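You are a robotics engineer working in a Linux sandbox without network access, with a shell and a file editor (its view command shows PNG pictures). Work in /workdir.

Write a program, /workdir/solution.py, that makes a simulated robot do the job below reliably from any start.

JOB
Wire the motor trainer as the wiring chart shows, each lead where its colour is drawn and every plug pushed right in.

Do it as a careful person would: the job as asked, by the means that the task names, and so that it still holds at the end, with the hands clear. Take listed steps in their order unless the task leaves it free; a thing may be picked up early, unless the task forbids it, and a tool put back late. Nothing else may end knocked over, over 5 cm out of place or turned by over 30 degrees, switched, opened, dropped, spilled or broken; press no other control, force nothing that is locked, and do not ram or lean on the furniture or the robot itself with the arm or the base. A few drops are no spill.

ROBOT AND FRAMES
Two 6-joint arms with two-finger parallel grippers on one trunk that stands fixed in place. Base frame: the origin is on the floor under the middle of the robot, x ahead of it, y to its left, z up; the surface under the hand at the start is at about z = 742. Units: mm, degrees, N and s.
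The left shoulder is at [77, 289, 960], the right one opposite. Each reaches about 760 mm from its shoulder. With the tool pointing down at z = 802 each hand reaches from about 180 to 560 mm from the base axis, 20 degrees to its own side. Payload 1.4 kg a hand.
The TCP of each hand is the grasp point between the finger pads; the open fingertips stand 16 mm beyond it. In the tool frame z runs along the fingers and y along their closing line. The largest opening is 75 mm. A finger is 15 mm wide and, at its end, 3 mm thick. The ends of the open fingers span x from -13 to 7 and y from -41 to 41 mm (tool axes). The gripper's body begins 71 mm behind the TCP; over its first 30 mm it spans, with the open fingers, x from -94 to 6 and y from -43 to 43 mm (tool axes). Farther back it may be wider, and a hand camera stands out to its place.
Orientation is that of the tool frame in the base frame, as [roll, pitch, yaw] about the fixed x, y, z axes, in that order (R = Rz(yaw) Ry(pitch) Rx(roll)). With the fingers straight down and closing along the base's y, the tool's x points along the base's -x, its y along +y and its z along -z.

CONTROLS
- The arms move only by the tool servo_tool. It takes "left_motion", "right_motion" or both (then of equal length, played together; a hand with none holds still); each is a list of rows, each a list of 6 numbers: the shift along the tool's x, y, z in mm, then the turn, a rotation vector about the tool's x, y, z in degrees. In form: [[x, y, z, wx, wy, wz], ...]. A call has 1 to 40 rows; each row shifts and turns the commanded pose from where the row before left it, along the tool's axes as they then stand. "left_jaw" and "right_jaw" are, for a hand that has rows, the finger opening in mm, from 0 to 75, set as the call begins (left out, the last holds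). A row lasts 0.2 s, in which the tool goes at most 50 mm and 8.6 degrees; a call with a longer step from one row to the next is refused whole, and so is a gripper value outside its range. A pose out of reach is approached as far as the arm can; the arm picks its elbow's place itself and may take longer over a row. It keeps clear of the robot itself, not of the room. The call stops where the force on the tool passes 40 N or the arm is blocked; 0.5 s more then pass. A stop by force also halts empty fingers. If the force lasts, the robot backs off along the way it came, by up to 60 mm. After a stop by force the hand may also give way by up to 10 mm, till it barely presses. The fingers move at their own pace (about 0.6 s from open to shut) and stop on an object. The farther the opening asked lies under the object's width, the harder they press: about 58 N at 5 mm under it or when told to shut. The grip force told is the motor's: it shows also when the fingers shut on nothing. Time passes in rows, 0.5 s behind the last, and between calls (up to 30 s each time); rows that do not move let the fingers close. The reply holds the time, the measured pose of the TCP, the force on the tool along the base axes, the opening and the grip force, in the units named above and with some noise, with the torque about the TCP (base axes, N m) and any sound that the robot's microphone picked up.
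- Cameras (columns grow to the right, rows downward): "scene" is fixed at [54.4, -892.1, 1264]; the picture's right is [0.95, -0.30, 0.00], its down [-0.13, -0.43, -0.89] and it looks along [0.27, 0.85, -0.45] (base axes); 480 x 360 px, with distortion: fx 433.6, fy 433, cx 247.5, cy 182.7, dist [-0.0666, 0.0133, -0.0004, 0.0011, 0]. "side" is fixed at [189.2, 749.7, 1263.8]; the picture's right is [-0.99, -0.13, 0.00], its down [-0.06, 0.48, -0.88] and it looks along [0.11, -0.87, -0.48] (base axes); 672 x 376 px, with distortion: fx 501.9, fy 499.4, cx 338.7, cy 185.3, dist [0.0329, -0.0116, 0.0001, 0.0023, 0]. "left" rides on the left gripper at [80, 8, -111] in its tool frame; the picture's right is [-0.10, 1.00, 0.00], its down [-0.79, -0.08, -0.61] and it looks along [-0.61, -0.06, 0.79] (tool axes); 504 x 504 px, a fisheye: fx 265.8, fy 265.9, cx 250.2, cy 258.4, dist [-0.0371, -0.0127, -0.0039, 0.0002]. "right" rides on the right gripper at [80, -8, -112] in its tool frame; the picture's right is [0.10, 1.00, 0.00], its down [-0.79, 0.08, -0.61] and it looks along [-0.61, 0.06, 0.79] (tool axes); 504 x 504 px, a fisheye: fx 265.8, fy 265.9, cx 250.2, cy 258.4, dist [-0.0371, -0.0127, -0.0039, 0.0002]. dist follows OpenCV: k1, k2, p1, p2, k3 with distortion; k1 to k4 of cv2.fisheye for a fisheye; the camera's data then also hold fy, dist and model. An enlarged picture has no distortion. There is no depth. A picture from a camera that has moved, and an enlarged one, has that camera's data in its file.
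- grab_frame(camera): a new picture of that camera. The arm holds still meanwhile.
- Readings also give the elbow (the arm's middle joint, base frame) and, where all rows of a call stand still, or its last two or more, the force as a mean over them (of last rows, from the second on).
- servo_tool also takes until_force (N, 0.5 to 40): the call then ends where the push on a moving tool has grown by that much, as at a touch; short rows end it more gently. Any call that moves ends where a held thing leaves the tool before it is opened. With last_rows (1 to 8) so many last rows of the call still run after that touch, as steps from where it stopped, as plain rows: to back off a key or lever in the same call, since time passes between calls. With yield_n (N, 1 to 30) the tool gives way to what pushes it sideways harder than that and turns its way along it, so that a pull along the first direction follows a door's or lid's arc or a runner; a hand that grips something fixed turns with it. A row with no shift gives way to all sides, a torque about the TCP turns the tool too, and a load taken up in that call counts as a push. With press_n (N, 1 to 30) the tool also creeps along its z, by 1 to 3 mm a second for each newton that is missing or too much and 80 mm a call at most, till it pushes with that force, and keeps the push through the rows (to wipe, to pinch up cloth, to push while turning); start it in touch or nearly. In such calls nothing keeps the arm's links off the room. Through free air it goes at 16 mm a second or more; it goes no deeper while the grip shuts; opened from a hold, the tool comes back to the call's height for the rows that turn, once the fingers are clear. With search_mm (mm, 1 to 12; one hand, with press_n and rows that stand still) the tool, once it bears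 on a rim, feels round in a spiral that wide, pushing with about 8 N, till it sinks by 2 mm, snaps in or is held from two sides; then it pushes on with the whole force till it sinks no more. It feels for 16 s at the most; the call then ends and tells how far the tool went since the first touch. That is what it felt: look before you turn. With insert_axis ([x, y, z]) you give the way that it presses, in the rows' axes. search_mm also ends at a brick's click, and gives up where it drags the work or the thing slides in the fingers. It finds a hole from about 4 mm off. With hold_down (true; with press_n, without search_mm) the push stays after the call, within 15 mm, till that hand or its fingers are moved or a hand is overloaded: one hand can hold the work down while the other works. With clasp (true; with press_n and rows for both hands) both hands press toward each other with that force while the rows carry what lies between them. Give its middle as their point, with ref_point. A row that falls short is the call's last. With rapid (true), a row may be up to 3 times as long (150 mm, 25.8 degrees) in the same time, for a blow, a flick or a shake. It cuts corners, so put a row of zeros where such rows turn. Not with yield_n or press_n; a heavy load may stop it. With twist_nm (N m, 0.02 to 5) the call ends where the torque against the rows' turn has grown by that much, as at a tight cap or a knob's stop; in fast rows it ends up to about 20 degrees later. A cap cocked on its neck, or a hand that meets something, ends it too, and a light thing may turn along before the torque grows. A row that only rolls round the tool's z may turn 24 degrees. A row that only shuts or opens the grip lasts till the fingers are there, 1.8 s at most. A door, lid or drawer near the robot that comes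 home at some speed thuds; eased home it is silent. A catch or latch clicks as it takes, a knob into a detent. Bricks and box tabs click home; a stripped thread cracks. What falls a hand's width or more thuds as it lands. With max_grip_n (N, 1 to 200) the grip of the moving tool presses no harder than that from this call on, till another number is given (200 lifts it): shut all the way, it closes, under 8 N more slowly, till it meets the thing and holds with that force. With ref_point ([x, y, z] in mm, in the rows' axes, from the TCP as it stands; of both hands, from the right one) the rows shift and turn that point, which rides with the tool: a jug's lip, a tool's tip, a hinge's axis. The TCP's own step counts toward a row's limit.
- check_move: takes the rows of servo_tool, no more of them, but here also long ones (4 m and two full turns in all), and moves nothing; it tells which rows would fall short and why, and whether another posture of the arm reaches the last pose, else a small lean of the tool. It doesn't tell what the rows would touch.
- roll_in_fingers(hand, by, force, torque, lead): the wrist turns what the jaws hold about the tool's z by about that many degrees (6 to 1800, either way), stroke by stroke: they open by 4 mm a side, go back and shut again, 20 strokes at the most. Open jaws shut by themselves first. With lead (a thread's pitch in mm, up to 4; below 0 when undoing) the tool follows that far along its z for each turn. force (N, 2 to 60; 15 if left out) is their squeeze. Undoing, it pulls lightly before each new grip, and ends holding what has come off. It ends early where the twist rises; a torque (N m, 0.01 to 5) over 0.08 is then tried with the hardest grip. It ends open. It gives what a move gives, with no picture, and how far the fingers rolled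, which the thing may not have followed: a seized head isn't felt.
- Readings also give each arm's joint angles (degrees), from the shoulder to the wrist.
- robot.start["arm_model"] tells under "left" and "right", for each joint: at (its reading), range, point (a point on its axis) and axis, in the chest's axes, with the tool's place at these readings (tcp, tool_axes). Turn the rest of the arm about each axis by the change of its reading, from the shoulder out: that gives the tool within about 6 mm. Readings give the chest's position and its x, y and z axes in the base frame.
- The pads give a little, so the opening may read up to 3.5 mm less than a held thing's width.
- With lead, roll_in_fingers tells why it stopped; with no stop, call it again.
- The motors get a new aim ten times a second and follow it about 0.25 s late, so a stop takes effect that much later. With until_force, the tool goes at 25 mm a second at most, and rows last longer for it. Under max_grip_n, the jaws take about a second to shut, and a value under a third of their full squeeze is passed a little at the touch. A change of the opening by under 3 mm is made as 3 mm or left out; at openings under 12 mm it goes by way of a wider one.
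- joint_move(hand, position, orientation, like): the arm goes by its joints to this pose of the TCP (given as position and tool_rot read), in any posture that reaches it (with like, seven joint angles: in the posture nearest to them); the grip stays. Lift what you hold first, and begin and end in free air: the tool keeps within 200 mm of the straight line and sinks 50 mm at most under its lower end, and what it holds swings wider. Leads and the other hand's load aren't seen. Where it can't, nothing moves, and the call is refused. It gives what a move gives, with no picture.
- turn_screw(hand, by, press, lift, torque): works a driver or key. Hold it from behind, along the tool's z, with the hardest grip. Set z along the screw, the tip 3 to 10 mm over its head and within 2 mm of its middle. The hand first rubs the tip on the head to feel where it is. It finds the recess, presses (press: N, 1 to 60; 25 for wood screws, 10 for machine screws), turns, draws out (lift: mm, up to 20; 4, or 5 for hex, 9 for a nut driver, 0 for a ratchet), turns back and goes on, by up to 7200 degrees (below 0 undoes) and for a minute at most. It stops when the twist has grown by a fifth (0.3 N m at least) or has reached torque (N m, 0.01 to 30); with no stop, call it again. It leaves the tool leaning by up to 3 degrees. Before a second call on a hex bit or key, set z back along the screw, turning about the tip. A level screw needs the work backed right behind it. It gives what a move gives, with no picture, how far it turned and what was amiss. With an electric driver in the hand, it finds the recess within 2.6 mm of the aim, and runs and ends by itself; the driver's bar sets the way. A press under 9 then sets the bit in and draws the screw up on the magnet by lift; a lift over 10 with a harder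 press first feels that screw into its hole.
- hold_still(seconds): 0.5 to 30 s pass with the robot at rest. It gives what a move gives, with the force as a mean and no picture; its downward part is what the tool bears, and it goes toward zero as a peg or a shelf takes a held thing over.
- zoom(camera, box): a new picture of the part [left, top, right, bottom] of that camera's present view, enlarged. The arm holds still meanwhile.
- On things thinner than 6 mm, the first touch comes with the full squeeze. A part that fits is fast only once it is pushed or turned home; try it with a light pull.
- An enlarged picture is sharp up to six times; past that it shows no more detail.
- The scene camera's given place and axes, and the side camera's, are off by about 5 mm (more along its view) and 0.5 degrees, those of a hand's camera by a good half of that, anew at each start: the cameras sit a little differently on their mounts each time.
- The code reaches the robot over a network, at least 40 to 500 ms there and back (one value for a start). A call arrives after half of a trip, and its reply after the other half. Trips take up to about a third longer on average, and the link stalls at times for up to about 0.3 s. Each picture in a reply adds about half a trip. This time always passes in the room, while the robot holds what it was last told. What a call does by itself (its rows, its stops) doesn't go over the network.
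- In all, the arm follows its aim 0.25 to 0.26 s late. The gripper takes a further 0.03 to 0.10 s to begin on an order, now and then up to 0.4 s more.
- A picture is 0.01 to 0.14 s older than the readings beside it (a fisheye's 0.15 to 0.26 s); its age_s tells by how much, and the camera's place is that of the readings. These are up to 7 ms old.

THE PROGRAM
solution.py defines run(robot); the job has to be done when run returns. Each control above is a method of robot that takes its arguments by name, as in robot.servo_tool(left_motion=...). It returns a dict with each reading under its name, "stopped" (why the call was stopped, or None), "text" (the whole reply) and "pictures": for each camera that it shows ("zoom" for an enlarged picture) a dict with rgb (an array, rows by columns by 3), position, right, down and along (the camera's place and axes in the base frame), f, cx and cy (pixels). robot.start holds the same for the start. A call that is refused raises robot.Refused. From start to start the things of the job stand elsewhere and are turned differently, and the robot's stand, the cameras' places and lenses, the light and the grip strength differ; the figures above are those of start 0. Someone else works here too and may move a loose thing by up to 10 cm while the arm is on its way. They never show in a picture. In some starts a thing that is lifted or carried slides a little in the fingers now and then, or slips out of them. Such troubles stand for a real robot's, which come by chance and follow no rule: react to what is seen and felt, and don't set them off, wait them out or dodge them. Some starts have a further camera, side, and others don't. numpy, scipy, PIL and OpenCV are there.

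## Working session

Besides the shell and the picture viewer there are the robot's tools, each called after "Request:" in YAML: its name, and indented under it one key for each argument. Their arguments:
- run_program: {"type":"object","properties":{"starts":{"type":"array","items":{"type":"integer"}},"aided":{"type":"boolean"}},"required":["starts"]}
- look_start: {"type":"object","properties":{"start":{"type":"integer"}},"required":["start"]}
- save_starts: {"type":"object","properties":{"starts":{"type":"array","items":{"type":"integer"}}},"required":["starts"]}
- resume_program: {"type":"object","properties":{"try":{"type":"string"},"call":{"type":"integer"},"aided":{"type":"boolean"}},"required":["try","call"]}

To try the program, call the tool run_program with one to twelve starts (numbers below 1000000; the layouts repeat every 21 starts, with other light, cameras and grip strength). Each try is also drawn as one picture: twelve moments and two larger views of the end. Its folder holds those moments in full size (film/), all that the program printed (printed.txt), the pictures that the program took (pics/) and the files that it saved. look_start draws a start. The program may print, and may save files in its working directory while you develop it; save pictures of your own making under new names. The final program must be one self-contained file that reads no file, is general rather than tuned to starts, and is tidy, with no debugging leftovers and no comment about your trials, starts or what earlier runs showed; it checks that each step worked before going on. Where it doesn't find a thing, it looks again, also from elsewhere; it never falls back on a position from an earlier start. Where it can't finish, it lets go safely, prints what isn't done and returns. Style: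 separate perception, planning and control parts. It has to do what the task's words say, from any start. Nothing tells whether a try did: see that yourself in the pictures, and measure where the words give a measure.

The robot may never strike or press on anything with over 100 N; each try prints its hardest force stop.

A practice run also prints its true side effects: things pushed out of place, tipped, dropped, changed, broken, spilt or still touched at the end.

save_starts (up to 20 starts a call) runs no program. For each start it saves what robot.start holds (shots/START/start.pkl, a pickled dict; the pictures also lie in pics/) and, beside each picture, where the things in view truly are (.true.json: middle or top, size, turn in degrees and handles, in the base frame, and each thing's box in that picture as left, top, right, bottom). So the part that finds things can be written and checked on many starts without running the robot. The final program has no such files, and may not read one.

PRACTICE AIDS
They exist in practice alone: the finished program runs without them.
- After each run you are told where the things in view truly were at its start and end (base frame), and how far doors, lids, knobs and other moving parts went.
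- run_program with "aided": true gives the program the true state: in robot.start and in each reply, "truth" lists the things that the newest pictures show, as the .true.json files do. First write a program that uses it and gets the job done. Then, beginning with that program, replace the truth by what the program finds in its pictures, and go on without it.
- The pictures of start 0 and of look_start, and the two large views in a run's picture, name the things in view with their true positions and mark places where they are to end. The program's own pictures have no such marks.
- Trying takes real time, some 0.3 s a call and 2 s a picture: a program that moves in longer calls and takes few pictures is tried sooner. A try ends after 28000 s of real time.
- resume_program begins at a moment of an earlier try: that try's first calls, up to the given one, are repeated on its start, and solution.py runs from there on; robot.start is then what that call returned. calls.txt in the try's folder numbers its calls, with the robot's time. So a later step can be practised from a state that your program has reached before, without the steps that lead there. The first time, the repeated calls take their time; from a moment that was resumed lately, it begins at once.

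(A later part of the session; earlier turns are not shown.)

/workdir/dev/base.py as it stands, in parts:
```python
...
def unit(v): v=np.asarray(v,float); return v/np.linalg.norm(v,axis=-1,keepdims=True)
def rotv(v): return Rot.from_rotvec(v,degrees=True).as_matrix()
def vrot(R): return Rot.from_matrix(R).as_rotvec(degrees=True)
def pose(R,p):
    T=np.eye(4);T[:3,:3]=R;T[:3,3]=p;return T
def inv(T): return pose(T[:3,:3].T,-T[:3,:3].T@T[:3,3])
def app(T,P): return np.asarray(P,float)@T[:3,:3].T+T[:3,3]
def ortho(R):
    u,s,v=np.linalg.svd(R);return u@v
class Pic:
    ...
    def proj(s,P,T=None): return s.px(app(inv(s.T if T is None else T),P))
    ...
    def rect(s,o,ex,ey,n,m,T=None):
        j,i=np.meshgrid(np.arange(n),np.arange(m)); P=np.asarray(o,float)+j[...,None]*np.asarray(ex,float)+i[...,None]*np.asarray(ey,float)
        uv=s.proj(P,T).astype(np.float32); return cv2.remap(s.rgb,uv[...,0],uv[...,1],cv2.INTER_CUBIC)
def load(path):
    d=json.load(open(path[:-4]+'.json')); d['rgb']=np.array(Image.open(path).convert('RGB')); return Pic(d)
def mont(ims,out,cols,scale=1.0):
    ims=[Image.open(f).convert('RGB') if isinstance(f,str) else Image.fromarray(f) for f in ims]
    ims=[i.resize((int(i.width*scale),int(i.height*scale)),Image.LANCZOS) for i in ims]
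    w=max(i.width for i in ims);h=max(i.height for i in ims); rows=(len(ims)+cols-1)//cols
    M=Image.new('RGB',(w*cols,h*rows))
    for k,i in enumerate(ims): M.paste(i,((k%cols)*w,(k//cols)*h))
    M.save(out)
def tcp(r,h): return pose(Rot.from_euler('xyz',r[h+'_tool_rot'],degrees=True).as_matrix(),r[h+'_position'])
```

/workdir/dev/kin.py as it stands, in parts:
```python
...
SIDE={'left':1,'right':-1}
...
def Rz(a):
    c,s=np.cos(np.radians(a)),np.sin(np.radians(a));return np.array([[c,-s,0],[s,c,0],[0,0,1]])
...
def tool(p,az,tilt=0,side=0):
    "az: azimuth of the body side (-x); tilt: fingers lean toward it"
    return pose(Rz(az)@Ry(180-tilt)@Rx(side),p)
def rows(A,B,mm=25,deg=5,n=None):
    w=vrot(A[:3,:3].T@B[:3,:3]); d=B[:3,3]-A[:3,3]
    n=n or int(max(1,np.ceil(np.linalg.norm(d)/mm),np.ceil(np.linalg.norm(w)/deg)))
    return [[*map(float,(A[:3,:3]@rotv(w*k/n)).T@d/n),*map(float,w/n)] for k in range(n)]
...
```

```bash
cd /workdir/dev; cat > panel.py <<'E'
from kin import *
SOCK=np.array([[-115.5,35],[-76.7,35],[-115.5,-58],[-76.7,-58],[-22.3,47],[22.3,47],[-22.3,3],[22.3,3],[-22.3,-58],[22.3,-58],[76.7,-58],[115.5,-58]])
FR=np.array([[-135,-57,1.4,92.2],[-135,-57,-91.8,-6],[-45,46,-91.8,92.2],[57.5,134.5,-91.8,92.2]])
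RD=8.9
def marks(S=SOCK,F=FR,rd=RD):
    P=[];N=[];K=[];I=[]
    for i,s in enumerate(S):
        for a in np.arange(0,360,18):
            n=np.array([np.cos(np.radians(a)),np.sin(np.radians(a))]);P.append(s+rd*n);N.append(n);K.append(0);I.append(i)
    for i,(x0,x1,y0,y1) in enumerate(F):
        for j,x in enumerate((x0,x1)):
            for y in np.linspace(y0+4,y1-4,(44 if i>1 else 22)): P.append([x,y]);N.append([1,0]);K.append(1);I.append(12+4*i+j)
        for j,y in enumerate((y0,y1)):
            for x in np.linspace(x0+4,x1-4,20): P.append([x,y]);N.append([0,1]);K.append(1);I.append(14+4*i+j)
    z=np.zeros((len(P),1))
    return np.hstack([P,z]),np.hstack([N,z]),np.array(K),np.array(I)
MP,MN,MK,MI=marks()
def samp(g,uv): return cv2.remap(g,uv[...,0].astype(np.float32),uv[...,1].astype(np.float32),cv2.INTER_LINEAR,borderValue=np.nan)
def grey(p): return p.rgb[...,1:].astype(np.float32).mean(-1)
def coarse(p,T,half=330,yaws=range(-30,31,3)):
    "T: camera in a frame whose z=0 is the panel plane; returns camera in panel frame"
    s=2.; n=int(2*half/s); j,i=np.meshgrid(np.arange(n),np.arange(n))
    g=samp(grey(p),p.proj(np.stack([j*s-half,i*s-half,0*j],-1),T)); g=np.nan_to_num(g,nan=0)
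    bg=cv2.morphologyEx(g,cv2.MORPH_CLOSE,cv2.getStructuringElement(cv2.MORPH_ELLIPSE,(15,15)))
    d=np.clip((bg-g)/(bg+20),0,.35); d=cv2.GaussianBlur(d,(0,0),2.)
    best=(-1,)
    for sc in (.88,.94,1,1.06,1.12):
      for y in yaws:
        t=np.zeros((150,190),np.float32)
        for q in SOCK@Rz(y)[:2,:2].T*sc: cv2.circle(t,tuple(np.int32((q/s+[95,75])*16)),int(RD/s*16),1,-1,8,4)
        t=cv2.GaussianBlur(t,(0,0),2.5); t=t-cv2.GaussianBlur(t,(0,0),7)
        r=cv2.matchTemplate(d,t,cv2.TM_CCORR)/np.linalg.norm(t); _,m,_,l=cv2.minMaxLoc(r)
        if m>best[0]: best=(m,y,sc,(np.array(l)+[95,75])*s-half)
    m,y,sc,c=best; Q=SOCK@Rz(y)[:2,:2].T*sc+c
    b=cv2.GaussianBlur(d,(0,0),1.5); ob=[]
    for q in Q:
        u=np.int32((q+half)/s); w=b[u[1]-4:u[1]+5,u[0]-4:u[0]+5]; k=np.unravel_index(w.argmax(),w.shape); ob.append((u+[k[1]-4,k[0]-4])*s-half)
    uv=p.proj(np.c_[ob,np.zeros(12)],T); C=inv(pose(Rz(y),[*c,0]))@T
    f=lambda x:np.r_[(p.proj(np.c_[SOCK,np.zeros(12)],C@pose(rotv(x[:3]),x[3:]))-uv).ravel(),x[:3]/5]
    x=least_squares(f,np.zeros(6),loss='cauchy',f_scale=1.5).x
    return C@pose(rotv(x[:3]),x[3:]),m
def edges(p,C,R):
    st=0.2; t=np.arange(-R-2,R+2.01,st); tan=np.cross([0,0,1],MN); g=grey(p)
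    pr=np.mean([samp(g,p.proj((MP+o*tan)[:,None]+t[:,None]*MN[:,None],C)) for o in (-.5,0,.5)],0)
    mmpx=1/np.linalg.norm(p.proj(MP+MN*.5,C)-p.proj(MP-MN*.5,C),axis=1)
    ok=np.isfinite(pr).all(1); pr=cv2.GaussianBlur(np.nan_to_num(pr),(9,1),1.5)
    k=7; m=10; c=pr[:,m:-m]; a=pr[:,m-k:-m-k]; b=pr[:,m+k:-m+k]
    ridge=((a+b)/2-c-np.abs(a-b)/2)/(b+20); step=(pr[:,m+2:-m+2]-pr[:,m-2:-m-2])/(b+20)
    sm=((a+b)/2-c)/(b+20)
    r=np.where(MK[:,None]==1,ridge,step); j=np.minimum(r,.25).__add__(r*.01).argmax(1); i=np.arange(len(j))
    ok&=(j>0)&(j<r.shape[1]-1)&(r[i,j]>.03)&(app(inv(C),MP)[:,2]>20); j=np.clip(j,1,r.shape[1]-2)
    r=np.where(MK[:,None]==1,-c,pr[:,m+2:-m+2]-pr[:,m-2:-m-2])
    for _ in range(2): j=np.clip(j+np.stack([r[i,j-1],r[i,j],r[i,j+1]]).argmax(0)-1,1,r.shape[1]-2)
    o=t[m:-m][j]+st*np.clip(.5*(r[i,j-1]-r[i,j+1])/(r[i,j-1]-2*r[i,j]+r[i,j+1]-1e-9),-1,1)
    Q=MP+o[:,None]*MN
    return ok,unit(app(inv(C),Q)),mmpx
def resid(C,rays,P,N):
    d=rays@C[:3,:3].T; return ((C[:3,3]-d*(C[2,3]/d[:,2:])-P)*N).sum(1)
def fine(p,C,Rs=(4,2.5,1.5,1.2)):
    for R in Rs:
        ok,rays,mm=edges(p,C,R); w=1/np.maximum(mm[ok],.3)
        f=lambda x:np.r_[resid(C@pose(rotv(x[:3]),x[3:]),rays[ok],MP[ok],MN[ok])*w,x*.01]
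        s=least_squares(f,np.zeros(6),loss='cauchy',f_scale=.25*R); C=C@pose(rotv(s.x[:3]),s.x[3:])
    e=s.fun[:-6]; idx=np.where(ok)[0][np.abs(e)<.8]
    return C,idx,rays[idx],mm[idx],np.median(np.abs(e))
E
cat > t1.py <<'E'
from panel import *
import sys,time
L=pickle.load(open(sys.argv[1]+'/log.pkl','rb'))[:40]
W=pose(Rz(-90),[float(sys.argv[2]),float(sys.argv[3]),790])
for l in L:
    f=Pic(l['f']);z=Pic(l['z']);t=time.time()
    C,m=coarse(f,inv(W)@f.T,yaws=range(-15,16,3)); C,idx,_,_,e0=fine(f,C); C2,idx,rays,mm,e=fine(z,C)
    l.update(C=C2,idx=idx,rays=rays,mm=mm,e=e)
    X=f.T@inv(C2); D=inv(C)@C2
    print(l['h'][0],'%.2f %.2f %.2f'%(m,e0,e),len(idx),X[:3,3],vrot(X[:3,:3]@Rz(90)),D[:3,3],vrot(D[:3,:3]))
pickle.dump(L,open(sys.argv[1]+'/fit.pkl','wb'))
E
python3 t1.py ../runs/004_start0 400 -50
```

```text
l 4.21 0.40 0.45 227 [383.75 -82.03 798.98] [-5.96 -0.81  8.29] [ 0.63  8.39 -1.98] [ 2.06 -0.15 -0.35]
l 3.79 0.23 0.31 361 [390.36 -84.43 803.94] [-5.21  0.39  6.87] [-1.02 -0.55 -0.02] [-0.01  0.1  -0.01]
l 4.87 0.26 0.27 413 [385.11 -85.86 806.  ] [-5.12  0.61  6.2 ] [-0.62 -0.11  0.02] [ 0.15  0.17 -0.28]
l 3.12 0.38 0.72 53 [356.82  51.77 788.36] [-1.28 -0.42 13.13] [ 0.46  4.77 -0.74] [ 0.94 -0.19 -0.52]
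l 3.97 0.21 0.29 357 [391.74 -82.16 804.02] [-4.23 -0.07  7.1 ] [ 0.68 -1.3  -0.11] [-0.17 -0.2  -0.22]
l 3.75 0.27 0.30 328 [394.7  -87.84 807.64] [-4.1  -0.95  6.11] [ 0.23  1.33 -0.45] [ 0.36  0.2  -0.05]
l 4.78 0.26 0.19 439 [393.8  -87.59 803.28] [-4.54  0.18  6.34] [-0.65  0.62 -0.84] [0.12 0.15 0.06]
l 5.03 0.31 0.34 310 [386.77 -80.85 804.38] [-5.18 -0.37  7.8 ] [-0.83  2.24  0.26] [0.57 0.04 0.16]
l 4.24 0.29 0.41 311 [388.76 -81.4  804.42] [-4.67 -1.21  8.24] [-1.1   0.16  0.64] [0.12 0.06 0.13]
l 4.81 0.26 0.36 312 [387.22 -86.67 801.69] [-5.4   0.03  6.93] [-2.69 -0.95 -1.27] [-0.19  0.85 -0.04]
l 4.98 0.25 0.19 412 [395.97 -84.26 804.7 ] [-3.91 -0.39  6.86] [0.06 0.25 0.04] [ 0.13 -0.06 -0.02]
l 4.01 0.27 0.33 293 [396.21 -91.33 806.93] [-4.56 -0.15  6.23] [-0.11  0.54  0.27] [ 0.2   0.03 -0.04]
l 3.23 0.34 0.37 289 [385.63 -85.39 800.43] [-5.87 -0.58  7.41] [3.72 0.4  0.74] [ 0.16 -0.97 -0.24]
l 4.58 0.33 0.39 298 [389.29 -86.17 806.44] [-4.46  0.64  6.71] [0.32 0.94 0.72] [ 0.3  -0.15 -0.21]
l 4.77 0.22 0.23 408 [391.37 -85.14 806.71] [-4.55 -0.01  6.6 ] [-1.69 -3.23 -0.25] [-0.47  0.37 -0.38]
l 4.66 0.27 0.26 387 [388.31 -88.84 802.77] [-5.2  -0.2   6.39] [ 0.1  -0.06  0.27] [ 0.04 -0.07 -0.03]
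l 4.08 0.25 0.32 354 [387.24 -87.53 803.87] [-5.34  0.07  6.43] [ 0.7  -0.38  0.08] [ 0.05 -0.16 -0.19]
l 4.71 0.36 0.41 227 [384.1  -82.25 802.94] [-6.25 -1.24  8.17] [-0.97  6.03  2.38] [1.39 0.05 0.37]
l 4.85 0.27 0.23 422 [393.12 -86.15 806.39] [-4.38 -0.44  6.61] [0.18 0.44 0.01] [ 0.16 -0.03 -0.07]
l 4.89 0.37 0.40 288 [391.42 -91.11 805.18] [-5.    0.57  6.25] [-6.18  1.33 -1.56] [0.11 1.81 0.33]
r 4.16 0.28 0.54 200 [396.74 -80.99 798.74] [-0.98  3.15  9.14] [ 0.52 -0.1   0.07] [ 0.05 -0.23 -0.15]
r 4.67 0.32 0.33 294 [391.41 -84.54 794.16] [-1.72  3.59  8.21] [-1.47  0.04  0.08] [0.07 0.26 0.16]
r 4.08 0.31 0.35 311 [395.29 -79.27 800.4 ] [-2.08  2.69  7.69] [-5.28 -4.88  1.55] [-0.7   0.9  -0.37]
r 4.18 0.20 0.44 226 [392.76 -82.96 795.02] [-0.29  3.6   9.46] [ 1.   -1.26 -1.25] [-0.15 -0.32 -0.13]
r 4.01 0.27 0.44 268 [393.09 -81.2  795.1 ] [-1.59  4.49  9.16] [ 1.7  -4.06  0.48] [-0.65 -0.43 -0.41]
r 4.73 0.32 0.38 339 [386.   -84.37 793.83] [-0.3   4.72  9.01] [-1.54 -1.44 -0.64] [-0.21  0.17  0.13]
r 4.42 0.40 0.50 243 [391.85 -81.99 791.52] [-1.76  2.45  8.38] [ 0.16  0.3  -0.35] [ 0.12 -0.16 -0.02]
r 4.10 0.34 0.49 241 [395.45 -81.73 802.66] [-2.12  3.14  8.11] [ 0.76 -0.98  0.8 ] [-0.09 -0.34 -0.12]
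r 2.99 0.27 0.51 30 [ 611.36 -154.68  757.37] [-0.08 -4.81  3.42] [ 9.23 28.73  5.56] [ 3.41 -1.66  2.69]
r 4.35 0.30 0.28 368 [397.38 -81.9  795.56] [-1.59  2.59  8.24] [-1.33  0.17 -1.09] [-0.1   0.28  0.14]
r 4.64 0.33 0.32 303 [389.08 -83.14 789.97] [-0.23  3.26  9.21] [ 1.88  4.45 -4.23] [ 0.55 -0.98 -0.32]
r 4.78 0.40 0.58 178 [397.23 -80.26 803.1 ] [-3.06  3.96  8.06] [-4.88 -5.55 -0.59] [-1.54  1.32 -0.23]
r 4.22 0.34 0.67 257 [394.32 -78.64 789.86] [ 0.6  -0.13  7.45] [-0.7   2.5  -1.96] [ 0.48 -0.09 -0.05]
r 4.24 0.35 0.51 242 [394.5  -78.51 795.49] [-2.35  3.05  8.21] [-3.23  0.74 -1.6 ] [0.13 0.68 0.31]
r 4.44 0.35 0.55 248 [393.96 -82.2  797.58] [-1.54  3.1   8.82] [0.14 0.54 0.2 ] [ 0.2  -0.12 -0.02]
r 4.70 0.33 0.56 246 [394.17 -82.83 800.33] [-1.78  3.64  8.86] [ 0.18  0.13 -0.12] [ 0.07 -0.09 -0.07]
r 4.05 0.28 0.32 249 [400.38 -74.39 791.56] [0.39 0.14 7.84] [1.99 0.72 0.27] [ 0.25 -0.53 -0.28]
r 4.66 0.33 0.61 261 [398.39 -79.66 793.92] [-1.41  2.14  8.36] [ 2.38 -3.48  1.27] [-0.55 -0.47 -0.63]
r 3.90 0.23 0.51 325 [390.42 -82.71 789.33] [-0.72  3.23  9.27] [-0.03 -5.03  2.53] [-0.78 -0.16  0.35]
r 4.85 0.29 0.56 243 [395.8  -81.77 793.25] [0.11 2.52 8.76] [-2.96  3.68 -0.03] [0.79 0.49 0.38]
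```

```bash
cd /workdir/dev; cat > t2.py <<'E'
import panel
from panel import *
L=[l for l in pickle.load(open('../runs/004_start0/fit.pkl','rb')) if len(l['idx'])>150]
S,F,rd=SOCK.copy(),FR.copy(),RD
from scipy.sparse import lil_matrix
for it in range(4):
    for l in L:
        z=Pic(l['z']); ok,rays,mm=edges(z,l['C'],2.5 if it<2 else 1.2); l.update(idx=np.where(ok)[0],rays=rays[ok],mm=mm[ok])
    def f(x):
        P,N,_,_=marks(S+x[:24].reshape(12,2),F+x[24:40].reshape(4,4),rd+x[40]); o=[]
        for k,l in enumerate(L):
            y=x[41+6*k:47+6*k]; o.append(resid(l['C']@pose(rotv(y[:3]),y[3:]),l['rays'],P[l['idx']],N[l['idx']])/np.maximum(l['mm'],.3))
        return np.r_[np.concatenate(o),x[:41]*.1]
    n=sum(len(l['idx']) for l in L); sp=lil_matrix((n+41,41+6*len(L))); sp[:,:41]=1; a=0
    for k,l in enumerate(L): sp[a:a+len(l['idx']),41+6*k:47+6*k]=1; a+=len(l['idx'])
    x=np.zeros(41+6*len(L))
    for gn in range(6):
        from scipy.optimize._numdiff import approx_derivative
        r=f(x); J=approx_derivative(f,x,method='2-point',sparsity=sp.tocsr()); w=1/(1+(r/.4)**2); Jw=J.multiply(w[:,None]); x-=np.linalg.solve((J.T@Jw).toarray(),Jw.T@r)
    S=S+x[:24].reshape(12,2);F=F+x[24:40].reshape(4,4);rd+=x[40]
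    for k,l in enumerate(L): y=x[41+6*k:47+6*k]; l['C']=l['C']@pose(rotv(y[:3]),y[3:])
    panel.MP,panel.MN,_,_=marks(S,F,rd); print(np.median(np.abs(f(x))))
print(S.T,F,rd)
E
time python3 t2.py
```

```text
7.999307412052639Traceback (most recent call last):
  File "/workdir/dev/t2.py", line 19, in <module>
    r=f(x); J=approx_derivative(f,x,method='2-point',sparsity=sp.tocsr()); w=1/(1+(r/.4)**2); Jw=J.multiply(w[:,None]); x-=np.linalg.solve((J.T@Jw).toarray(),Jw.T@r)
                                                                                                                           ~~~~~~~~~~~~~~~^^^^^^^^^^^^^^^^^^^^^^^^^^^
    r = gufunc(a, b, signature=signature)
    raise LinAlgError("Singular matrix")
numpy.linalg.LinAlgError: Singular matrix

real	0m4.826s
user	0m4.639s
sys	0m0.310s
```

```bash
cd /workdir/dev; sed -i 's/return np.r_\[np.concatenate(o),x\[:41\]\*.1\]/return np.r_[np.concatenate(o),x[:41]*WP]/; s/^from scipy.sparse/WP=np.full(41,.1);WP[[4,5,22,23]]=300\nfrom scipy.sparse/; s/w=1\/(1+(r\/.4)\*\*2);/w=1\/(1+(r\/.4)**2);w[-41:]=1;/' t2.py; time python3 t2.py
```

```text
0.6172533978709747
0.05781009210827288
0.04627542241744646
0.04510784873729049
[[-115.51  -76.66 -115.5   -76.67  -22.3    22.34  -22.3    22.34  -22.31   22.33   76.68  115.5 ]
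 [  31.28   31.28  -58.    -58.     42.92   42.91    0.22    0.22  -57.99  -57.99  -57.98  -58.  ]] [[-134.74  -57.4    -0.57   86.44]
 [-134.72  -57.43  -90.77   -7.72]
 [ -44.46   46.42  -89.8    86.43]
 [  58.43  133.77  -89.82   86.45]] 8.755043076156785
real	0m13.569s
user	0m13.363s
sys	0m0.329s
```

```bash
cd /workdir/dev; python3 - <<'E'
import re
s=open('panel.py').read()
s=re.sub(r'SOCK=np.array.*\n','SOCK=np.array([[-119,34],[-79,34],[-119,-58],[-79,-58],[-23,46],[23,46],[-23,2],[23,2],[-23,-58],[23,-58],[79,-58],[119,-58.]])\n',s,1)
s=re.sub(r'FR=np.array.*\n','FR=np.array([[-138.82,-59.16,1.18,90.82],[-138.82,-59.16,-91.78,-6.19],[-45.82,47.82,-90.78,90.82],[60.19,137.82,-90.78,90.82]])\n',s,1)
s=s.replace('RD=8.9','RD=9.0')
open('panel.py','w').write(s)
E
python3 t1.py ../runs/004_start0 400 -50 | awk 'NR%4==1'
cat > t3.py <<'E'
from panel import *
import sys
L=[l for l in pickle.load(open(sys.argv[1]+'/fit.pkl','rb')) if len(l['idx'])>150 and l['e']<.2]
print(len(L))
def model(l,x,use):
    h=l['h']; y=x[7:31] if h=='left' else x[31:55]
    y=y*use
    Tc=Pic(l['z']).T; X=XC[h]; T=Tc@inv(X); q=ik(h,T); _,P,A=fk(h,q,True)
    # gravity torque
    ms=[(P[1]+P[2])/2,(P[2]+P[3])/2,P[4],P[4]+T[:3,2]*70]; mw=[1.3,1,.7,.9]
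    tq=np.array([sum(m*9.81*np.cross(c-P[j],[0,0,-1])@A[j] for k,(c,m) in enumerate(zip(ms,mw)) if k+1>=min(j,4))/1000 for j in range(6)])
    dq=y[:6]+y[6:12]*tq
    T2=fk(h,q+dq)@inv(fk(h,q))@T
    T2=T2@pose(rotv(y[12:15]),y[15:18])
    T2=pose(rotv(y[18:21]),y[21:24]-rotv(y[18:21])@[60,300*SIDE[h],960]+[60,300*SIDE[h],960])@T2
    return T2@X
XC={}
for h in SIDE:
    Xs=[inv(tcp(l['r'],h))@Pic(l['z']).T for l in L if l['h']==h]
    XC[h]=pose(ortho(np.mean([X[:3,:3] for X in Xs],0)),np.mean([X[:3,3] for X in Xs],0)); print(XC[h][:3,3],vrot(XC[h][:3,:3]),np.std([X[:3,3] for X in Xs],0))
for name,use in (('joint',[1]*6+[0]*18),('tool',[0]*12+[1]*6+[0]*6),('joint+tool',[1]*6+[0]*6+[1]*6+[0]*6),('+grav',[1]*18+[0]*6),('all',[1]*24)):
    def f(x):
        W=pose(Rz(-82+x[0]),np.array([390,-80,795])+x[1:4]); o=[]
        for l in L:
            C=l['C'].copy(); C[:3,3]*=1+x[4]/100
            D=inv(W@C@inv(XC[l['h']]))@model(l,x,np.array(use))@inv(XC[l['h']]); o+=[*D[:3,3],*vrot(D[:3,:3])*3]
        return np.r_[o,x*.1]
    s=least_squares(f,np.zeros(55),max_nfev=8); r=s.fun[:-55].reshape(-1,6)
    print(name,r.std(0)/[1,1,1,3,3,3],s.x[:5]);print(s.x[7:31]);print(s.x[31:])
E
time python3 t3.py ../runs/004_start0
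```

```text
l 4.38 0.11 0.05 482 [383.68 -83.27 797.82] [-3.07  0.17  7.59] [-0.1  -0.16  0.03] [ 0.04 -0.07  0.  ]
l 4.05 0.13 0.03 524 [393.67 -84.39 802.15] [-2.47 -0.82  7.95] [-0.21  0.07 -0.27] [ 0.1  -0.05 -0.01]
l 4.49 0.12 0.05 611 [387.7  -85.39 799.34] [-3.33  0.08  7.56] [-0.04 -0.11  0.14] [ 0.06 -0.07 -0.02]
l 3.31 0.13 0.05 533 [386.78 -87.26 798.64] [-3.33 -0.43  7.44] [-0.3  -0.21  0.19] [ 0.05 -0.03  0.01]
l 4.28 0.15 0.05 570 [389.27 -89.86 801.6 ] [-3.37 -0.71  7.33] [0.06 0.12 0.16] [ 0.12 -0.11  0.  ]
r 4.33 0.10 0.04 487 [398.14 -79.27 794.9 ] [-2.21  0.98  8.3 ] [ 0.18 -0.23 -0.03] [ 0.01 -0.13 -0.04]
r 3.99 0.14 0.04 560 [393.16 -78.11 791.26] [-2.03  1.53  8.85] [ 0.33 -0.36  0.29] [ 0.05 -0.17 -0.03]
r 2.93 0.20 0.04 402 [394.25 -78.53 787.45] [-2.52  1.46  8.1 ] [ 0.35  0.42 -0.41] [ 0.21 -0.16 -0.02]
r 4.17 0.12 0.06 549 [395.37 -78.35 790.63] [-1.63  0.99  8.31] [0.22 0.08 0.12] [ 0.11 -0.15 -0.04]
r 4.09 0.10 0.06 433 [401.19 -75.7  794.2 ] [-1.64  0.37  8.12] [0.08 0.06 0.23] [ 0.1  -0.1  -0.02]
39
[  80.38    8.41 -111.02] [-28.43 -31.4   91.77] [0.57 0.36 0.17]
[  79.84   -7.75 -111.31] [-30.54 -27.74  81.11] [0.24 0.28 0.17]
joint [1.62 1.44 0.85 0.21 0.29 0.17] [ -0.63   5.89  16.56 -11.59   0.26]
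[-1.87  1.28  0.58  0.74  1.38 -2.51  0.   -0.   -0.    0.    0.    0.   -0.    0.   -0.    0.    0.   -0.   -0.    0.   -0.    0.   -0.   -0.  ]
[ 1.18 -0.13  2.17 -3.91 -0.94  2.24  0.    0.    0.    0.    0.    0.    0.    0.    0.    0.    0.    0.    0.    0.    0.    0.    0.    0.  ]
tool [1.84 1.45 1.63 1.28 0.85 0.37] [-1.1   3.17  3.25  0.99 -0.71]
[-0.    0.   -0.   -0.   -0.    0.   -0.   -0.   -0.    0.    0.    0.   -1.13  2.34  1.05 -0.83  7.52  1.27 -0.    0.    0.    0.    0.   -0.  ]
[ 0.   -0.   -0.    0.    0.    0.    0.    0.   -0.   -0.    0.   -0.   -0.45 -1.64  1.41  1.8   4.21 -2.21  0.    0.    0.    0.    0.    0.  ]
joint+tool [0.63 0.65 0.71 0.13 0.16 0.16] [-0.36  5.43 15.47 -8.66  0.98]
[-1.43  0.35  0.91  1.17  1.33 -2.29  0.   -0.   -0.   -0.   -0.    0.   -0.13  0.38 -0.58 -1.34  3.74  0.67 -0.    0.    0.   -0.   -0.   -0.  ]
[ 0.78  0.01  1.12 -2.81 -1.21  1.64  0.   -0.    0.    0.    0.    0.    0.3  -0.24 -0.12  2.47  2.29 -1.12  0.    0.    0.    0.    0.    0.  ]
+grav [0.52 0.63 0.57 0.11 0.1  0.16] [-0.29  4.15 15.25 -7.58  0.9 ]
[-1.23 -0.8  -0.18  1.49  1.32 -2.29 -0.    0.07  0.19  0.44  0.35  0.   -0.19  0.4  -0.85 -1.37  4.09  2.98  0.    0.    0.    0.   -0.   -0.  ]
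[ 0.83 -1.13  0.6  -2.27 -1.16  1.71  0.    0.07  0.07  0.59  0.88 -0.    0.22 -0.3  -0.21  2.39  2.49  1.54  0.    0.    0.    0.    0.    0.  ]
all [0.47 0.54 0.28 0.06 0.06 0.15] [-1.05  1.68  7.34 -3.59  0.56]
[-0.29  0.11  0.98  1.59  0.61 -2.34 -0.    0.05 -0.01  0.68  0.64 -0.   -0.24  0.29 -0.91 -1.58  4.24  3.8  -0.03 -1.16  0.29  3.35 -4.15  2.97]
[ 0.   -0.34  1.05 -1.85 -1.57  1.66  0.    0.07 -0.06  0.65  1.08  0.    0.19 -0.37 -0.16  1.9   2.37  1.26  0.14 -1.06  0.   -5.03 -3.19  0.62]<stdin>:3: DeprecationWarning: 'count' is passed as positional argument
<stdin>:4: DeprecationWarning: 'count' is passed as positional argument

real	0m54.203s
user	0m57.784s
sys	0m0.076s
```

```bash
cd /workdir/dev; cat > ../solution.py <<'E'
import sys; sys.path.insert(0,'/workdir/dev')
from kin import *
def run(robot):
    log=[]; r=robot.start
    cmd={h:tcp(r,h) for h in SIDE}
    def go(h,T,**k):
        r=robot.servo_tool(**{h+'_motion':rows(cmd[h],T)},**k); cmd[h]=T; return r
    def z(c,P,w,tag):
        uv=Pic(robot.start['pictures'][c]).proj(P); log.append((tag,tcp(r,'left'),robot.zoom(camera=c,box=[int(uv[0]-w),int(uv[1]-w*.6),int(uv[0]+w),int(uv[1]+w*.6)])['pictures']['zoom']))
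    go('right',tool([250,-470,1000],0))
    for az,jaw in ((8,12),(-75,12),(-75,75)):
        r=go('left',tool([330,300,900],az),left_jaw=jaw); z('side',[340,300,990],250,az)
    r=go('left',tool([250,470,1000],0))
    z('side',[480,-50,900],170,'a');z('scene',[480,-50,900],130,'b')
    for c in ('side','scene'): log.append((c,0,robot.grab_frame(camera=c)['pictures'][c]))
    pickle.dump(log,open('log.pkl','wb'))
E
```

```text
(no output)
```

Request:
run_program:
  starts: [0]

```text
start 0: the program ran to its end; ended at 17 s after 12 calls; force stops 0; side effects: none; picture: runs/005_start0/film.png
truly, at the start (base frame, mm): red patch lead middle [292.0, 246.0, 745.0]; red plug middle [250.0, 156.0, 748.0], turned 162.0 degrees; red plug middle [290.0, 151.0, 748.0], turned 164.0 degrees; black patch lead middle [350.0, 220.0, 745.0]; black plug middle [329.0, 126.0, 748.0], turned -4.0 degrees; black plug middle [371.0, 125.0, 748.0], turned 2.0 degrees; yellow patch lead middle [534.0, 247.0, 745.0]; yellow plug middle [467.0, 177.0, 748.0], turned -29.0 degrees; yellow plug middle [503.0, 155.0, 748.0], turned -29.0 degrees; green patch lead middle [274.0, -375.0, 745.0]; green plug middle [234.0, -287.0, 748.0], turned -169.0 degrees; green plug middle [275.0, -278.0, 748.0], turned 13.0 degrees; blue patch lead middle [358.0, -416.0, 745.0]; blue plug middle [352.0, -319.0, 748.0], turned -9.0 degrees; blue plug middle [393.0, -326.0, 748.0], turned 170.0 degrees; orange patch lead middle [425.0, -369.0, 745.0]
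truly, at the end (base frame, mm): red patch lead middle [292.0, 246.0, 745.0]; red plug middle [250.0, 156.0, 748.0], turned 162.0 degrees; red plug middle [290.0, 151.0, 748.0], turned 164.0 degrees; black patch lead middle [350.0, 220.0, 745.0]; black plug middle [329.0, 126.0, 748.0], turned -4.0 degrees; black plug middle [371.0, 125.0, 748.0], turned 2.0 degrees; yellow patch lead middle [534.0, 247.0, 745.0]; yellow plug middle [467.0, 177.0, 748.0], turned -29.0 degrees; yellow plug middle [503.0, 155.0, 748.0], turned -29.0 degrees; green patch lead middle [274.0, -375.0, 745.0]; green plug middle [234.0, -287.0, 748.0], turned -169.0 degrees; green plug middle [275.0, -278.0, 748.0], turned 13.0 degrees; blue patch lead middle [358.0, -416.0, 745.0]; blue plug middle [352.0, -319.0, 748.0], turned -9.0 degrees; blue plug middle [393.0, -326.0, 748.0], turned 170.0 degrees; orange patch lead middle [425.0, -369.0, 745.0]
```

```bash
cd /workdir/dev; cat > t4.py <<'E'
from kin import *
import glob
L=pickle.load(open(sorted(glob.glob('../runs/*'))[-1]+'/log.pkl','rb'))
ims=[]
for k,(tag,T,d) in enumerate(L[:3]):
    ax=0 if k==0 else 1; e=T[:3,ax]
    im=Pic(d).rect(T[:3,3]-150*e-240*T[:3,2],e*.5,T[:3,2]*.5,560,540); im=(255*(im/255.)**.6).astype(np.uint8)
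    for v in range(-140,140,20): cv2.line(im,((v+150)*2,0),((v+150)*2,540),(255,255,0) if v else (255,0,0),1); cv2.putText(im,str(v),((v+150)*2-10,10),0,.3,(0,0,255))
    for v in range(-240,40,20): cv2.line(im,(0,(v+240)*2),(560,(v+240)*2),(255,255,0) if v else (255,0,0),1); cv2.putText(im,str(v),(0,(v+240)*2),0,.3,(0,0,255))
    ims.append(im)
mont(ims+[l[2]['rgb'] for l in L[3:]],'../v/a.png',3)
E
python3 t4.py
```

```text
(no output)
```

View /workdir/v/a.png

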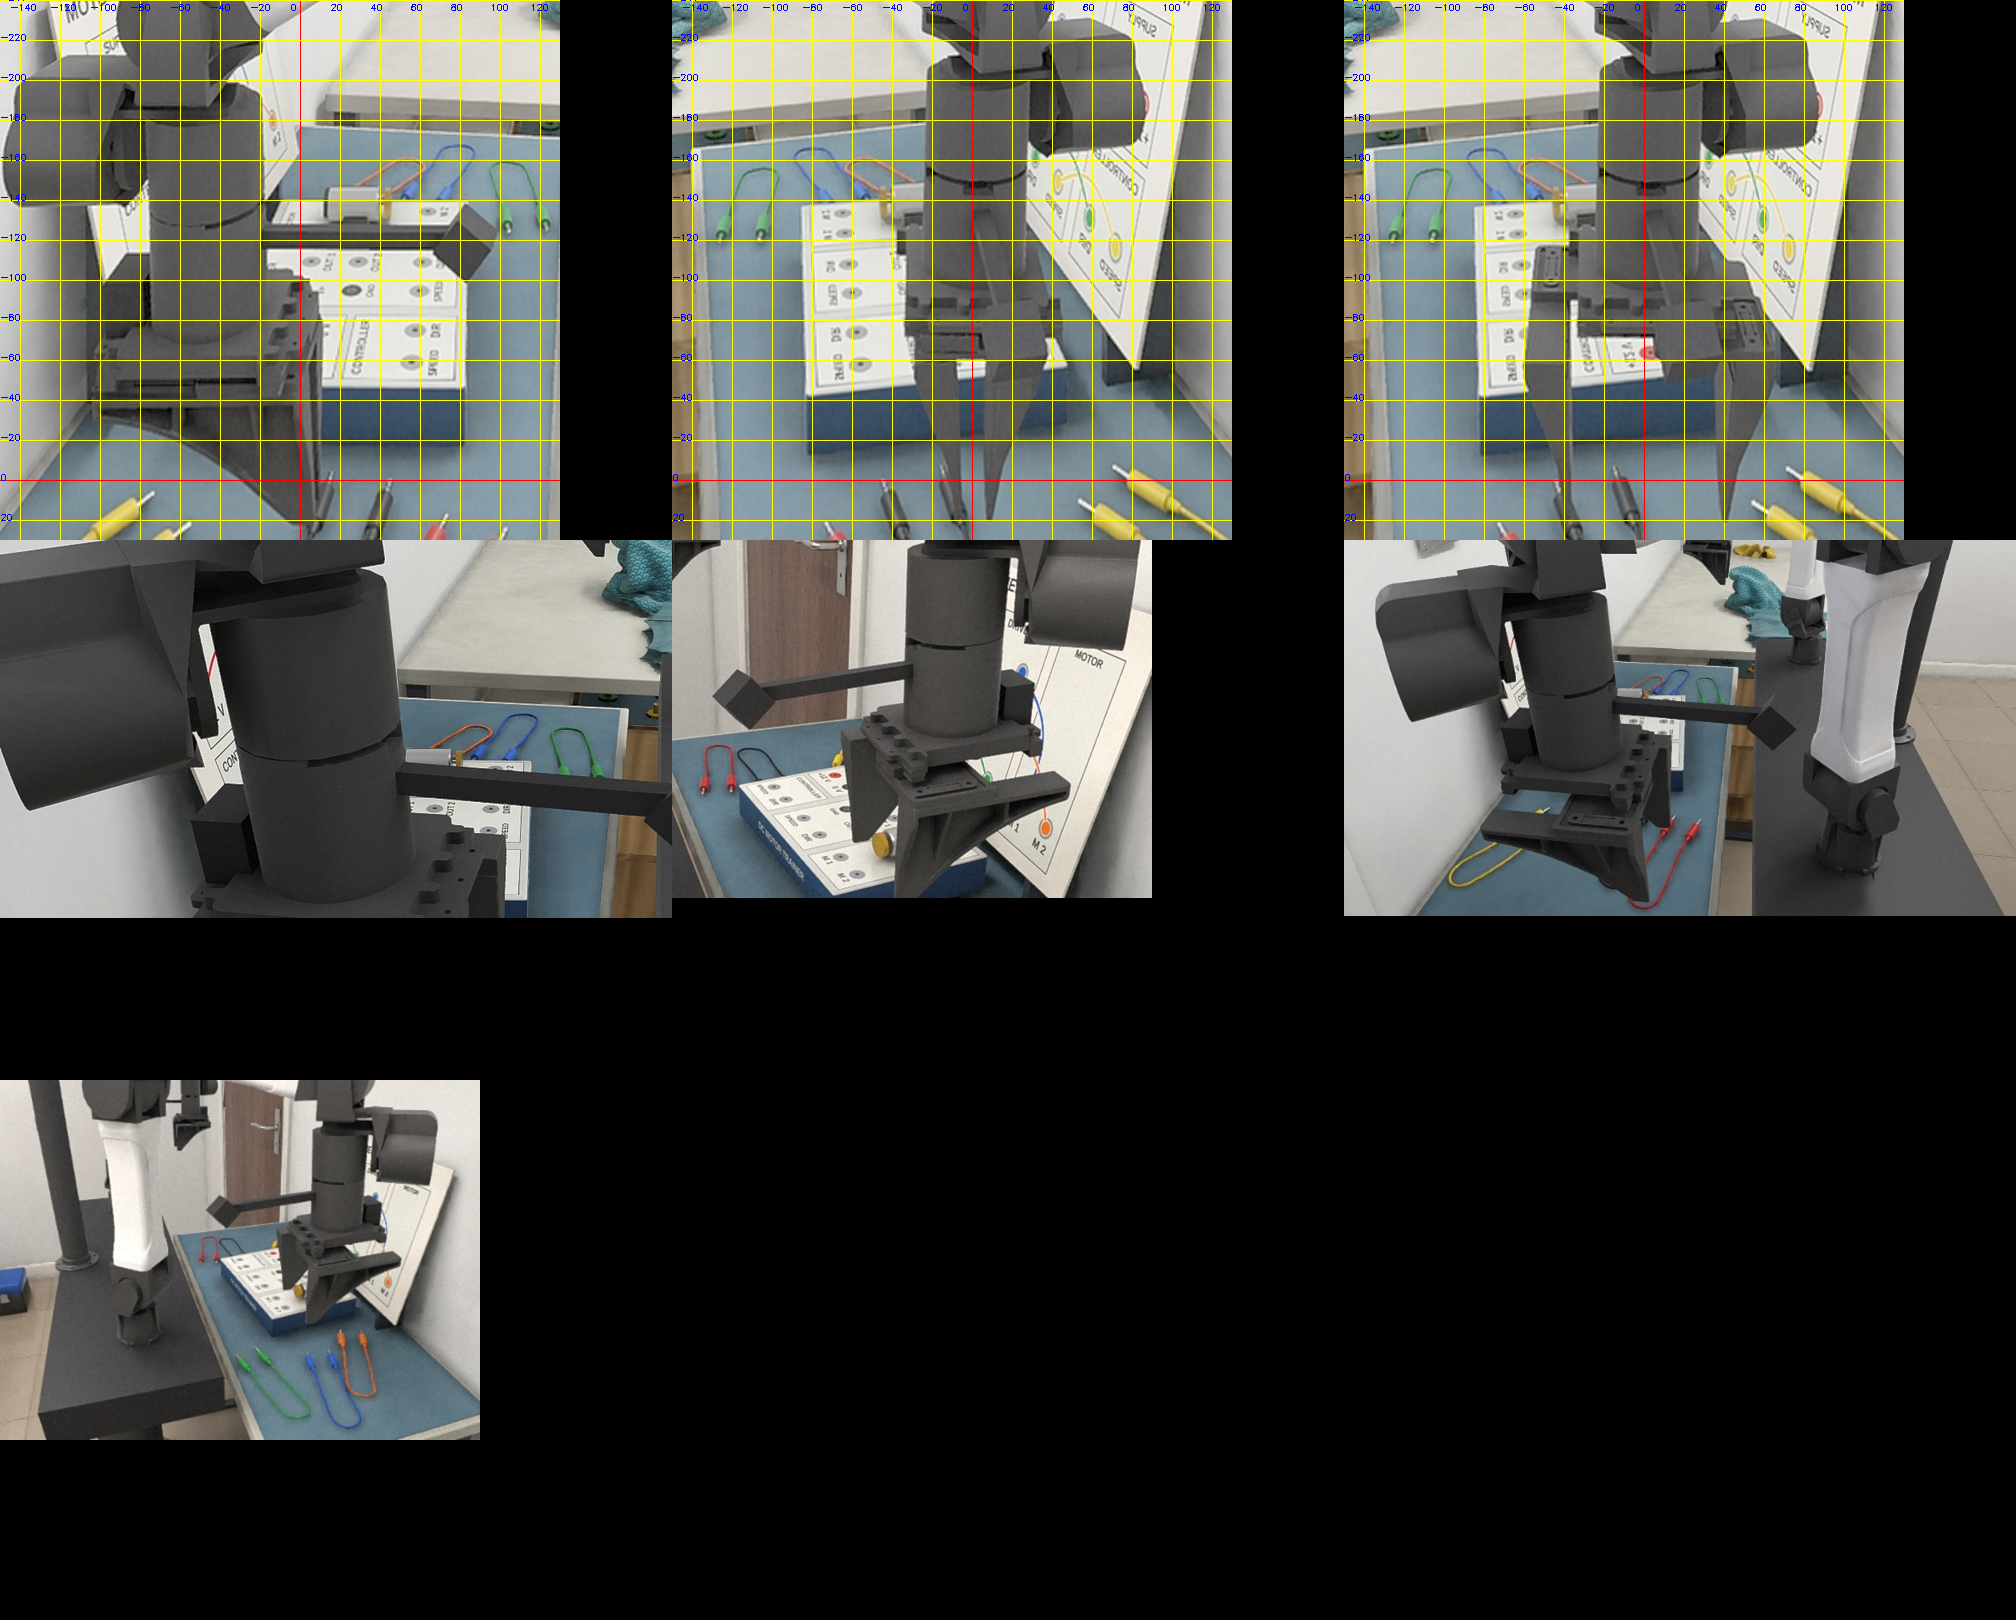

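```bash
cd /workdir/dev; cat > t5.py <<'E'
from panel import *
L=pickle.load(open('../runs/005_start0/log.pkl','rb')); sc=Pic(L[-1][2]); sd=Pic(L[-2][2])
for z in (880,890,900): print(z,sc.hit([138,253],z),sc.hit([222,299],z),sc.hit([39,332],z),sd.hit([1755-1344,640-540],z),sd.hit([1753-1344,900-540],z))
for s in range(20):
    d=pickle.load(open(f'../shots/{s}/start.pkl','rb')); out=[]
    for c in ('scene','side','left','right'):
        p=Pic(d['pictures'][c]); W=pose(Rz(-90),[440,0,790])
        try:
            C,m=coarse(p,inv(W)@p.T,yaws=range(-21,22,3)); C,idx,_,_,e=fine(p,C); X=p.T@inv(C)
            if len(idx)>250 and e<.3: out.append('%s %s %.0f'%(c[:2],X[:3,3].round(),vrot(X[:3,:3]@Rz(90))[2]))
        except Exception as e: pass
    print(s,' | '.join(out))
E
python3 t5.py
```

```text
880 [  56.5  -335.75  880.  ] [ 152.04 -470.68  880.  ] [ -71.38 -464.4   880.  ] [ 167.2  -359.61  880.  ] [166.35 399.98 880.  ]
890 [  56.44 -350.24  890.  ] [ 149.5  -481.66  890.  ] [ -68.11 -475.54  890.  ] [ 167.77 -330.7   890.  ] [166.94 409.09 890.  ]
900 [  56.39 -364.73  900.  ] [ 146.96 -492.63  900.  ] [ -64.83 -486.68  900.  ] [ 168.34 -301.8   900.  ] [167.54 418.2  900.  ]
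0 si [394. -75. 795.] 6 | le [398. -90. 803.] 8 | ri [385. -83. 787.] 8
1 sc [342. -66. 794.] -8 | le [336. -85. 790.] -7 | ri [338. -76. 794.] -9
2 ri [460.  18. 794.] -3
3 le [397. -40. 790.] -6 | ri [396. -37. 787.] 1
4 le [432. -80. 793.] 3 | ri [436. -78. 791.] 3
5 sc [512. -31. 794.] 7
6 sc [446.   6. 793.] -6 | si [428.  22. 799.] -6 | le [430.   7. 787.] -8
7 sc [366.  17. 787.] 1 | le [358.  19. 788.] 2
8 sc [337. -77. 789.] 3 | le [348. -90. 798.] 3 | ri [309. -80. 790.] 7
9 sc [507. -88. 799.] 4
10 sc [335.  27. 789.] -0 | ri [330.  25. 789.] 1
11 sc [480.  10. 790.] -4 | si [491.  12. 794.] -4
12 le [316. -34. 793.] -8 | ri [325. -35. 790.] -10
13 le [431. -13. 789.] 1
14 le [382.  69. 791.] 5 | ri [371.  68. 789.] 5
15 si [392. -32. 794.] -9 | le [373. -40. 792.] -12 | ri [387. -41. 787.] -8
16 
17 si [451.  18. 791.] 7 | le [466.   2. 801.] 9
18 
19 le [353. -89. 799.] -9 | ri [339. -91. 791.] -12
```

```bash
cd /workdir/dev; cat > ctl.py <<'E'
from panel import *
PZ=792.; TZ=742.
def twist(D): return np.r_[D[:3,3],vrot(D[:3,:3])]
def untw(x): return pose(rotv(x[3:]),x[:3])
NP=22
MEAN=np.r_[np.zeros(6),.06,.05,.6,.8,np.zeros(12)]
SIG=np.r_[[2]*6,.05,.1,.3,.4,[4]*3,[.7]*3,[4]*3,[.7]*3]
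def bent(h,T,y):
    q=ik(h,T); F,P,A=fk(h,q,True)
    ms=np.array([(P[1]+P[2])/2,(P[2]+P[3])/2,P[4],P[4]+F[:3,2]*70]); mw=np.array([1.3,1,.7,.9])*.00981
    dq=y[:6].copy()
    for j in range(1,5): k=min(j-1,3); dq[j]+=y[5+j]*(np.cross(mw[k:]@(ms[k:]-P[j]),[0,0,-1])@A[j])
    S=pose(np.eye(3),P[0])
    return S@untw(y[16:22])@inv(S)@fk(h,q+dq)@untw(y[10:16])
class World:
    def __init__(s,start):
        s.X={h:inv(tcp(start,h))@Pic(start['pictures'][h]).T for h in SIDE}
        s.x=np.r_[MEAN,MEAN,420,0,0]; s.P=np.diag(np.r_[SIG,SIG,200,200,20]**2)
    def y(s,h,x=None): x=s.x if x is None else x; return x[:NP] if h=='left' else x[NP:2*NP]
    def W(s,x=None): x=s.x if x is None else x; return pose(Rz(x[-1]-90),[x[-3],x[-2],PZ])
    def true(s,h,T): return bent(h,T,s.y(h))
    def cam(s,h,p): return s.true(h,p.T@inv(s.X[h]))@s.X[h]
    def read(s,h,T):
        R=T
        for _ in range(4): R=R@inv(s.true(h,R))@T
        return R
    def update(s,h,p,C):
        T=p.T@inv(s.X[h]); O=C@inv(s.X[h]); g=lambda x:twist(inv(s.W(x)@O)@bent(h,T,s.y(h,x)))
        N=np.diag([.5]*3+[.15]*3)**2; x=s.x.copy(); e0=g(x)
        for _ in range(3):
            r=g(x); H=np.array([(g(x+d)-r)/.01 for d in np.eye(len(x))*.01]).T
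            K=s.P@H.T@np.linalg.inv(H@s.P@H.T+N); x=s.x+K@(-r-H@(s.x-x))
        s.x=x; s.P=s.P-K@H@s.P; return e0
class Bot:
    def __init__(s,robot,w=None):
        s.rb=robot; s.r=robot.start; s.w=w or World(robot.start); s.cmd={h:tcp(s.r,h) for h in SIDE}; s.f=open('log.txt','w'); s.truth=s.r.get('truth'); s.ims=[]
    def log(s,*a): print(*a,file=s.f,flush=True)
    def servo(s,h,R,**k):
        s.r=r=s.rb.servo_tool(**{h+'_motion':R},**k)
        for x in R: s.cmd[h]=s.cmd[h]@untw(np.array(x,float))
        if r['stopped']: s.log('STOP',r['stopped'])
        return r
    def at(s,h): return s.w.true(h,tcp(s.r,h))
    def go(s,h,T,mm=25,deg=5,fix=0,**k):
        R=s.w.read(h,T); L=rows(s.cmd[h],R,mm,deg)
        while L: s.servo(h,L[:40],**k); L=L[40:]
        for _ in range(fix): s.servo(h,rows(s.cmd[h],pose(s.cmd[h][:3,:3],s.cmd[h][:3,3]+.7*(R[:3,3]-tcp(s.r,h)[:3,3]))))
        return s.r
    def jaw(s,h,g,n=3,**k): return s.servo(h,[[0]*6]*n,**{h+'_jaw':g},**k)
    def grab(s,c):
        r=s.rb.grab_frame(camera=c); s.truth=r.get('truth'); return Pic(r['pictures'][c])
    def zoom(s,c,uv,w,v=None):
        v=v or w; r=s.rb.zoom(camera=c,box=[int(uv[0]-w),int(uv[1]-v),int(uv[0]+w),int(uv[1]+v)]); return Pic(r['pictures']['zoom'])
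    def fix(s,h,first=False):
        p=s.grab(h); C=inv(s.w.W())@s.w.cam(h,p)
        if first: C,m=coarse(p,C,yaws=range(-21,22,3))
        C,idx,_,_,e=fine(p,C,(6,4,2.5,1.5,1.2))
        if len(idx)>120 and e<.3: s.log('fix',h,len(idx),round(e,2),s.w.update(h,p,C),s.w.x[-3:])
        else: s.log('nofix',h,len(idx),e)
        return p,C
E
cat > ../solution.py <<'E'
import sys; sys.path.insert(0,'/workdir/dev')
from ctl import *
def run(robot):
    b=Bot(robot); w=b.w; h='left'
    b.fix('left',True); b.fix('right',True)
    b.go('right',tool([330,-300,960],60)); b.fix('right')
    for T in (tool([350,60,900],-60,20),tool([380,100,880],-10,10),tool([300,150,860],-100,30)):
        b.go(h,T); b.fix(h)
    def plug(name,near):
        b.grab('side'); t=min([t for t in b.truth if t['name']==name],key=lambda t:np.linalg.norm(np.array(t['centre'])-near)); return t
    def snap(tag):
        P=b.at(h)[:3,3]; t=plug('red plug',P); b.log(tag,b.at(h)[:3,3],'F',b.r[h+'_force'],b.r[h+'_finger_gap'],b.r[h+'_finger_force'],t['centre'],t['yaw'],t.get('tilt'))
        b.ims.append(b.zoom('side',Pic(robot.start['pictures']['side']).proj(P),60,34).rgb[:,84:588]); b.ims.append(b.zoom(h,[250,225],55).rgb)
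    off=w.W()[:3,3]-[394,-75,792]; b.log(off)
    az=-106; d=Rz(az)[:,0]; G=np.array([290,151,748.])+off-6*d
    T=tool([0,0,0],az,35); T[:3,3]=G-T[:3,:3]@[1,0,12.5]
    up=lambda T,z:pose(T[:3,:3],T[:3,3]+[0,0,z])
    b.go(h,up(T,20),left_jaw=30,fix=2); b.fix(h); snap('above')
    b.go(h,up(T,-1),mm=5); snap('down')
    b.jaw(h,0,8,max_grip_n=10); snap('shut')
    b.go(h,up(T,60),mm=15); snap('lift')
    W=w.W(); n=W[:3,0]; az=np.degrees(np.arctan2(n[1],n[0])); tip=app(W,[-145,-20,-18])
    def at(theta,tau,back=0):
        T=tool([0,0,0],az,tau); P=tip-n*(33*np.sin(np.radians(theta))+2+back)+[0,0,33*np.cos(np.radians(theta))]; T[:3,3]=P-T[:3,:3]@[1,0,12.5]; return T
    b.go(h,up(at(50,-5,15),20)); b.go(h,at(50,-5,8),fix=1); b.fix(h); snap('wall')
    for th,tau in ((50,-5),(35,0),(20,8),(10,18),(0,28)):
        b.go(h,at(th,tau),mm=3,deg=3); snap('piv%d'%th)
    b.jaw(h,0,4,max_grip_n=200); b.go(h,at(0,28,15)); snap('done'); b.fix(h)
    mont(b.ims[::2],'a.png',4); mont(b.ims[1::2],'b.png',4); pickle.dump((w,b.cmd),open('w.pkl','wb'))
E
```

```text
(no output)
```

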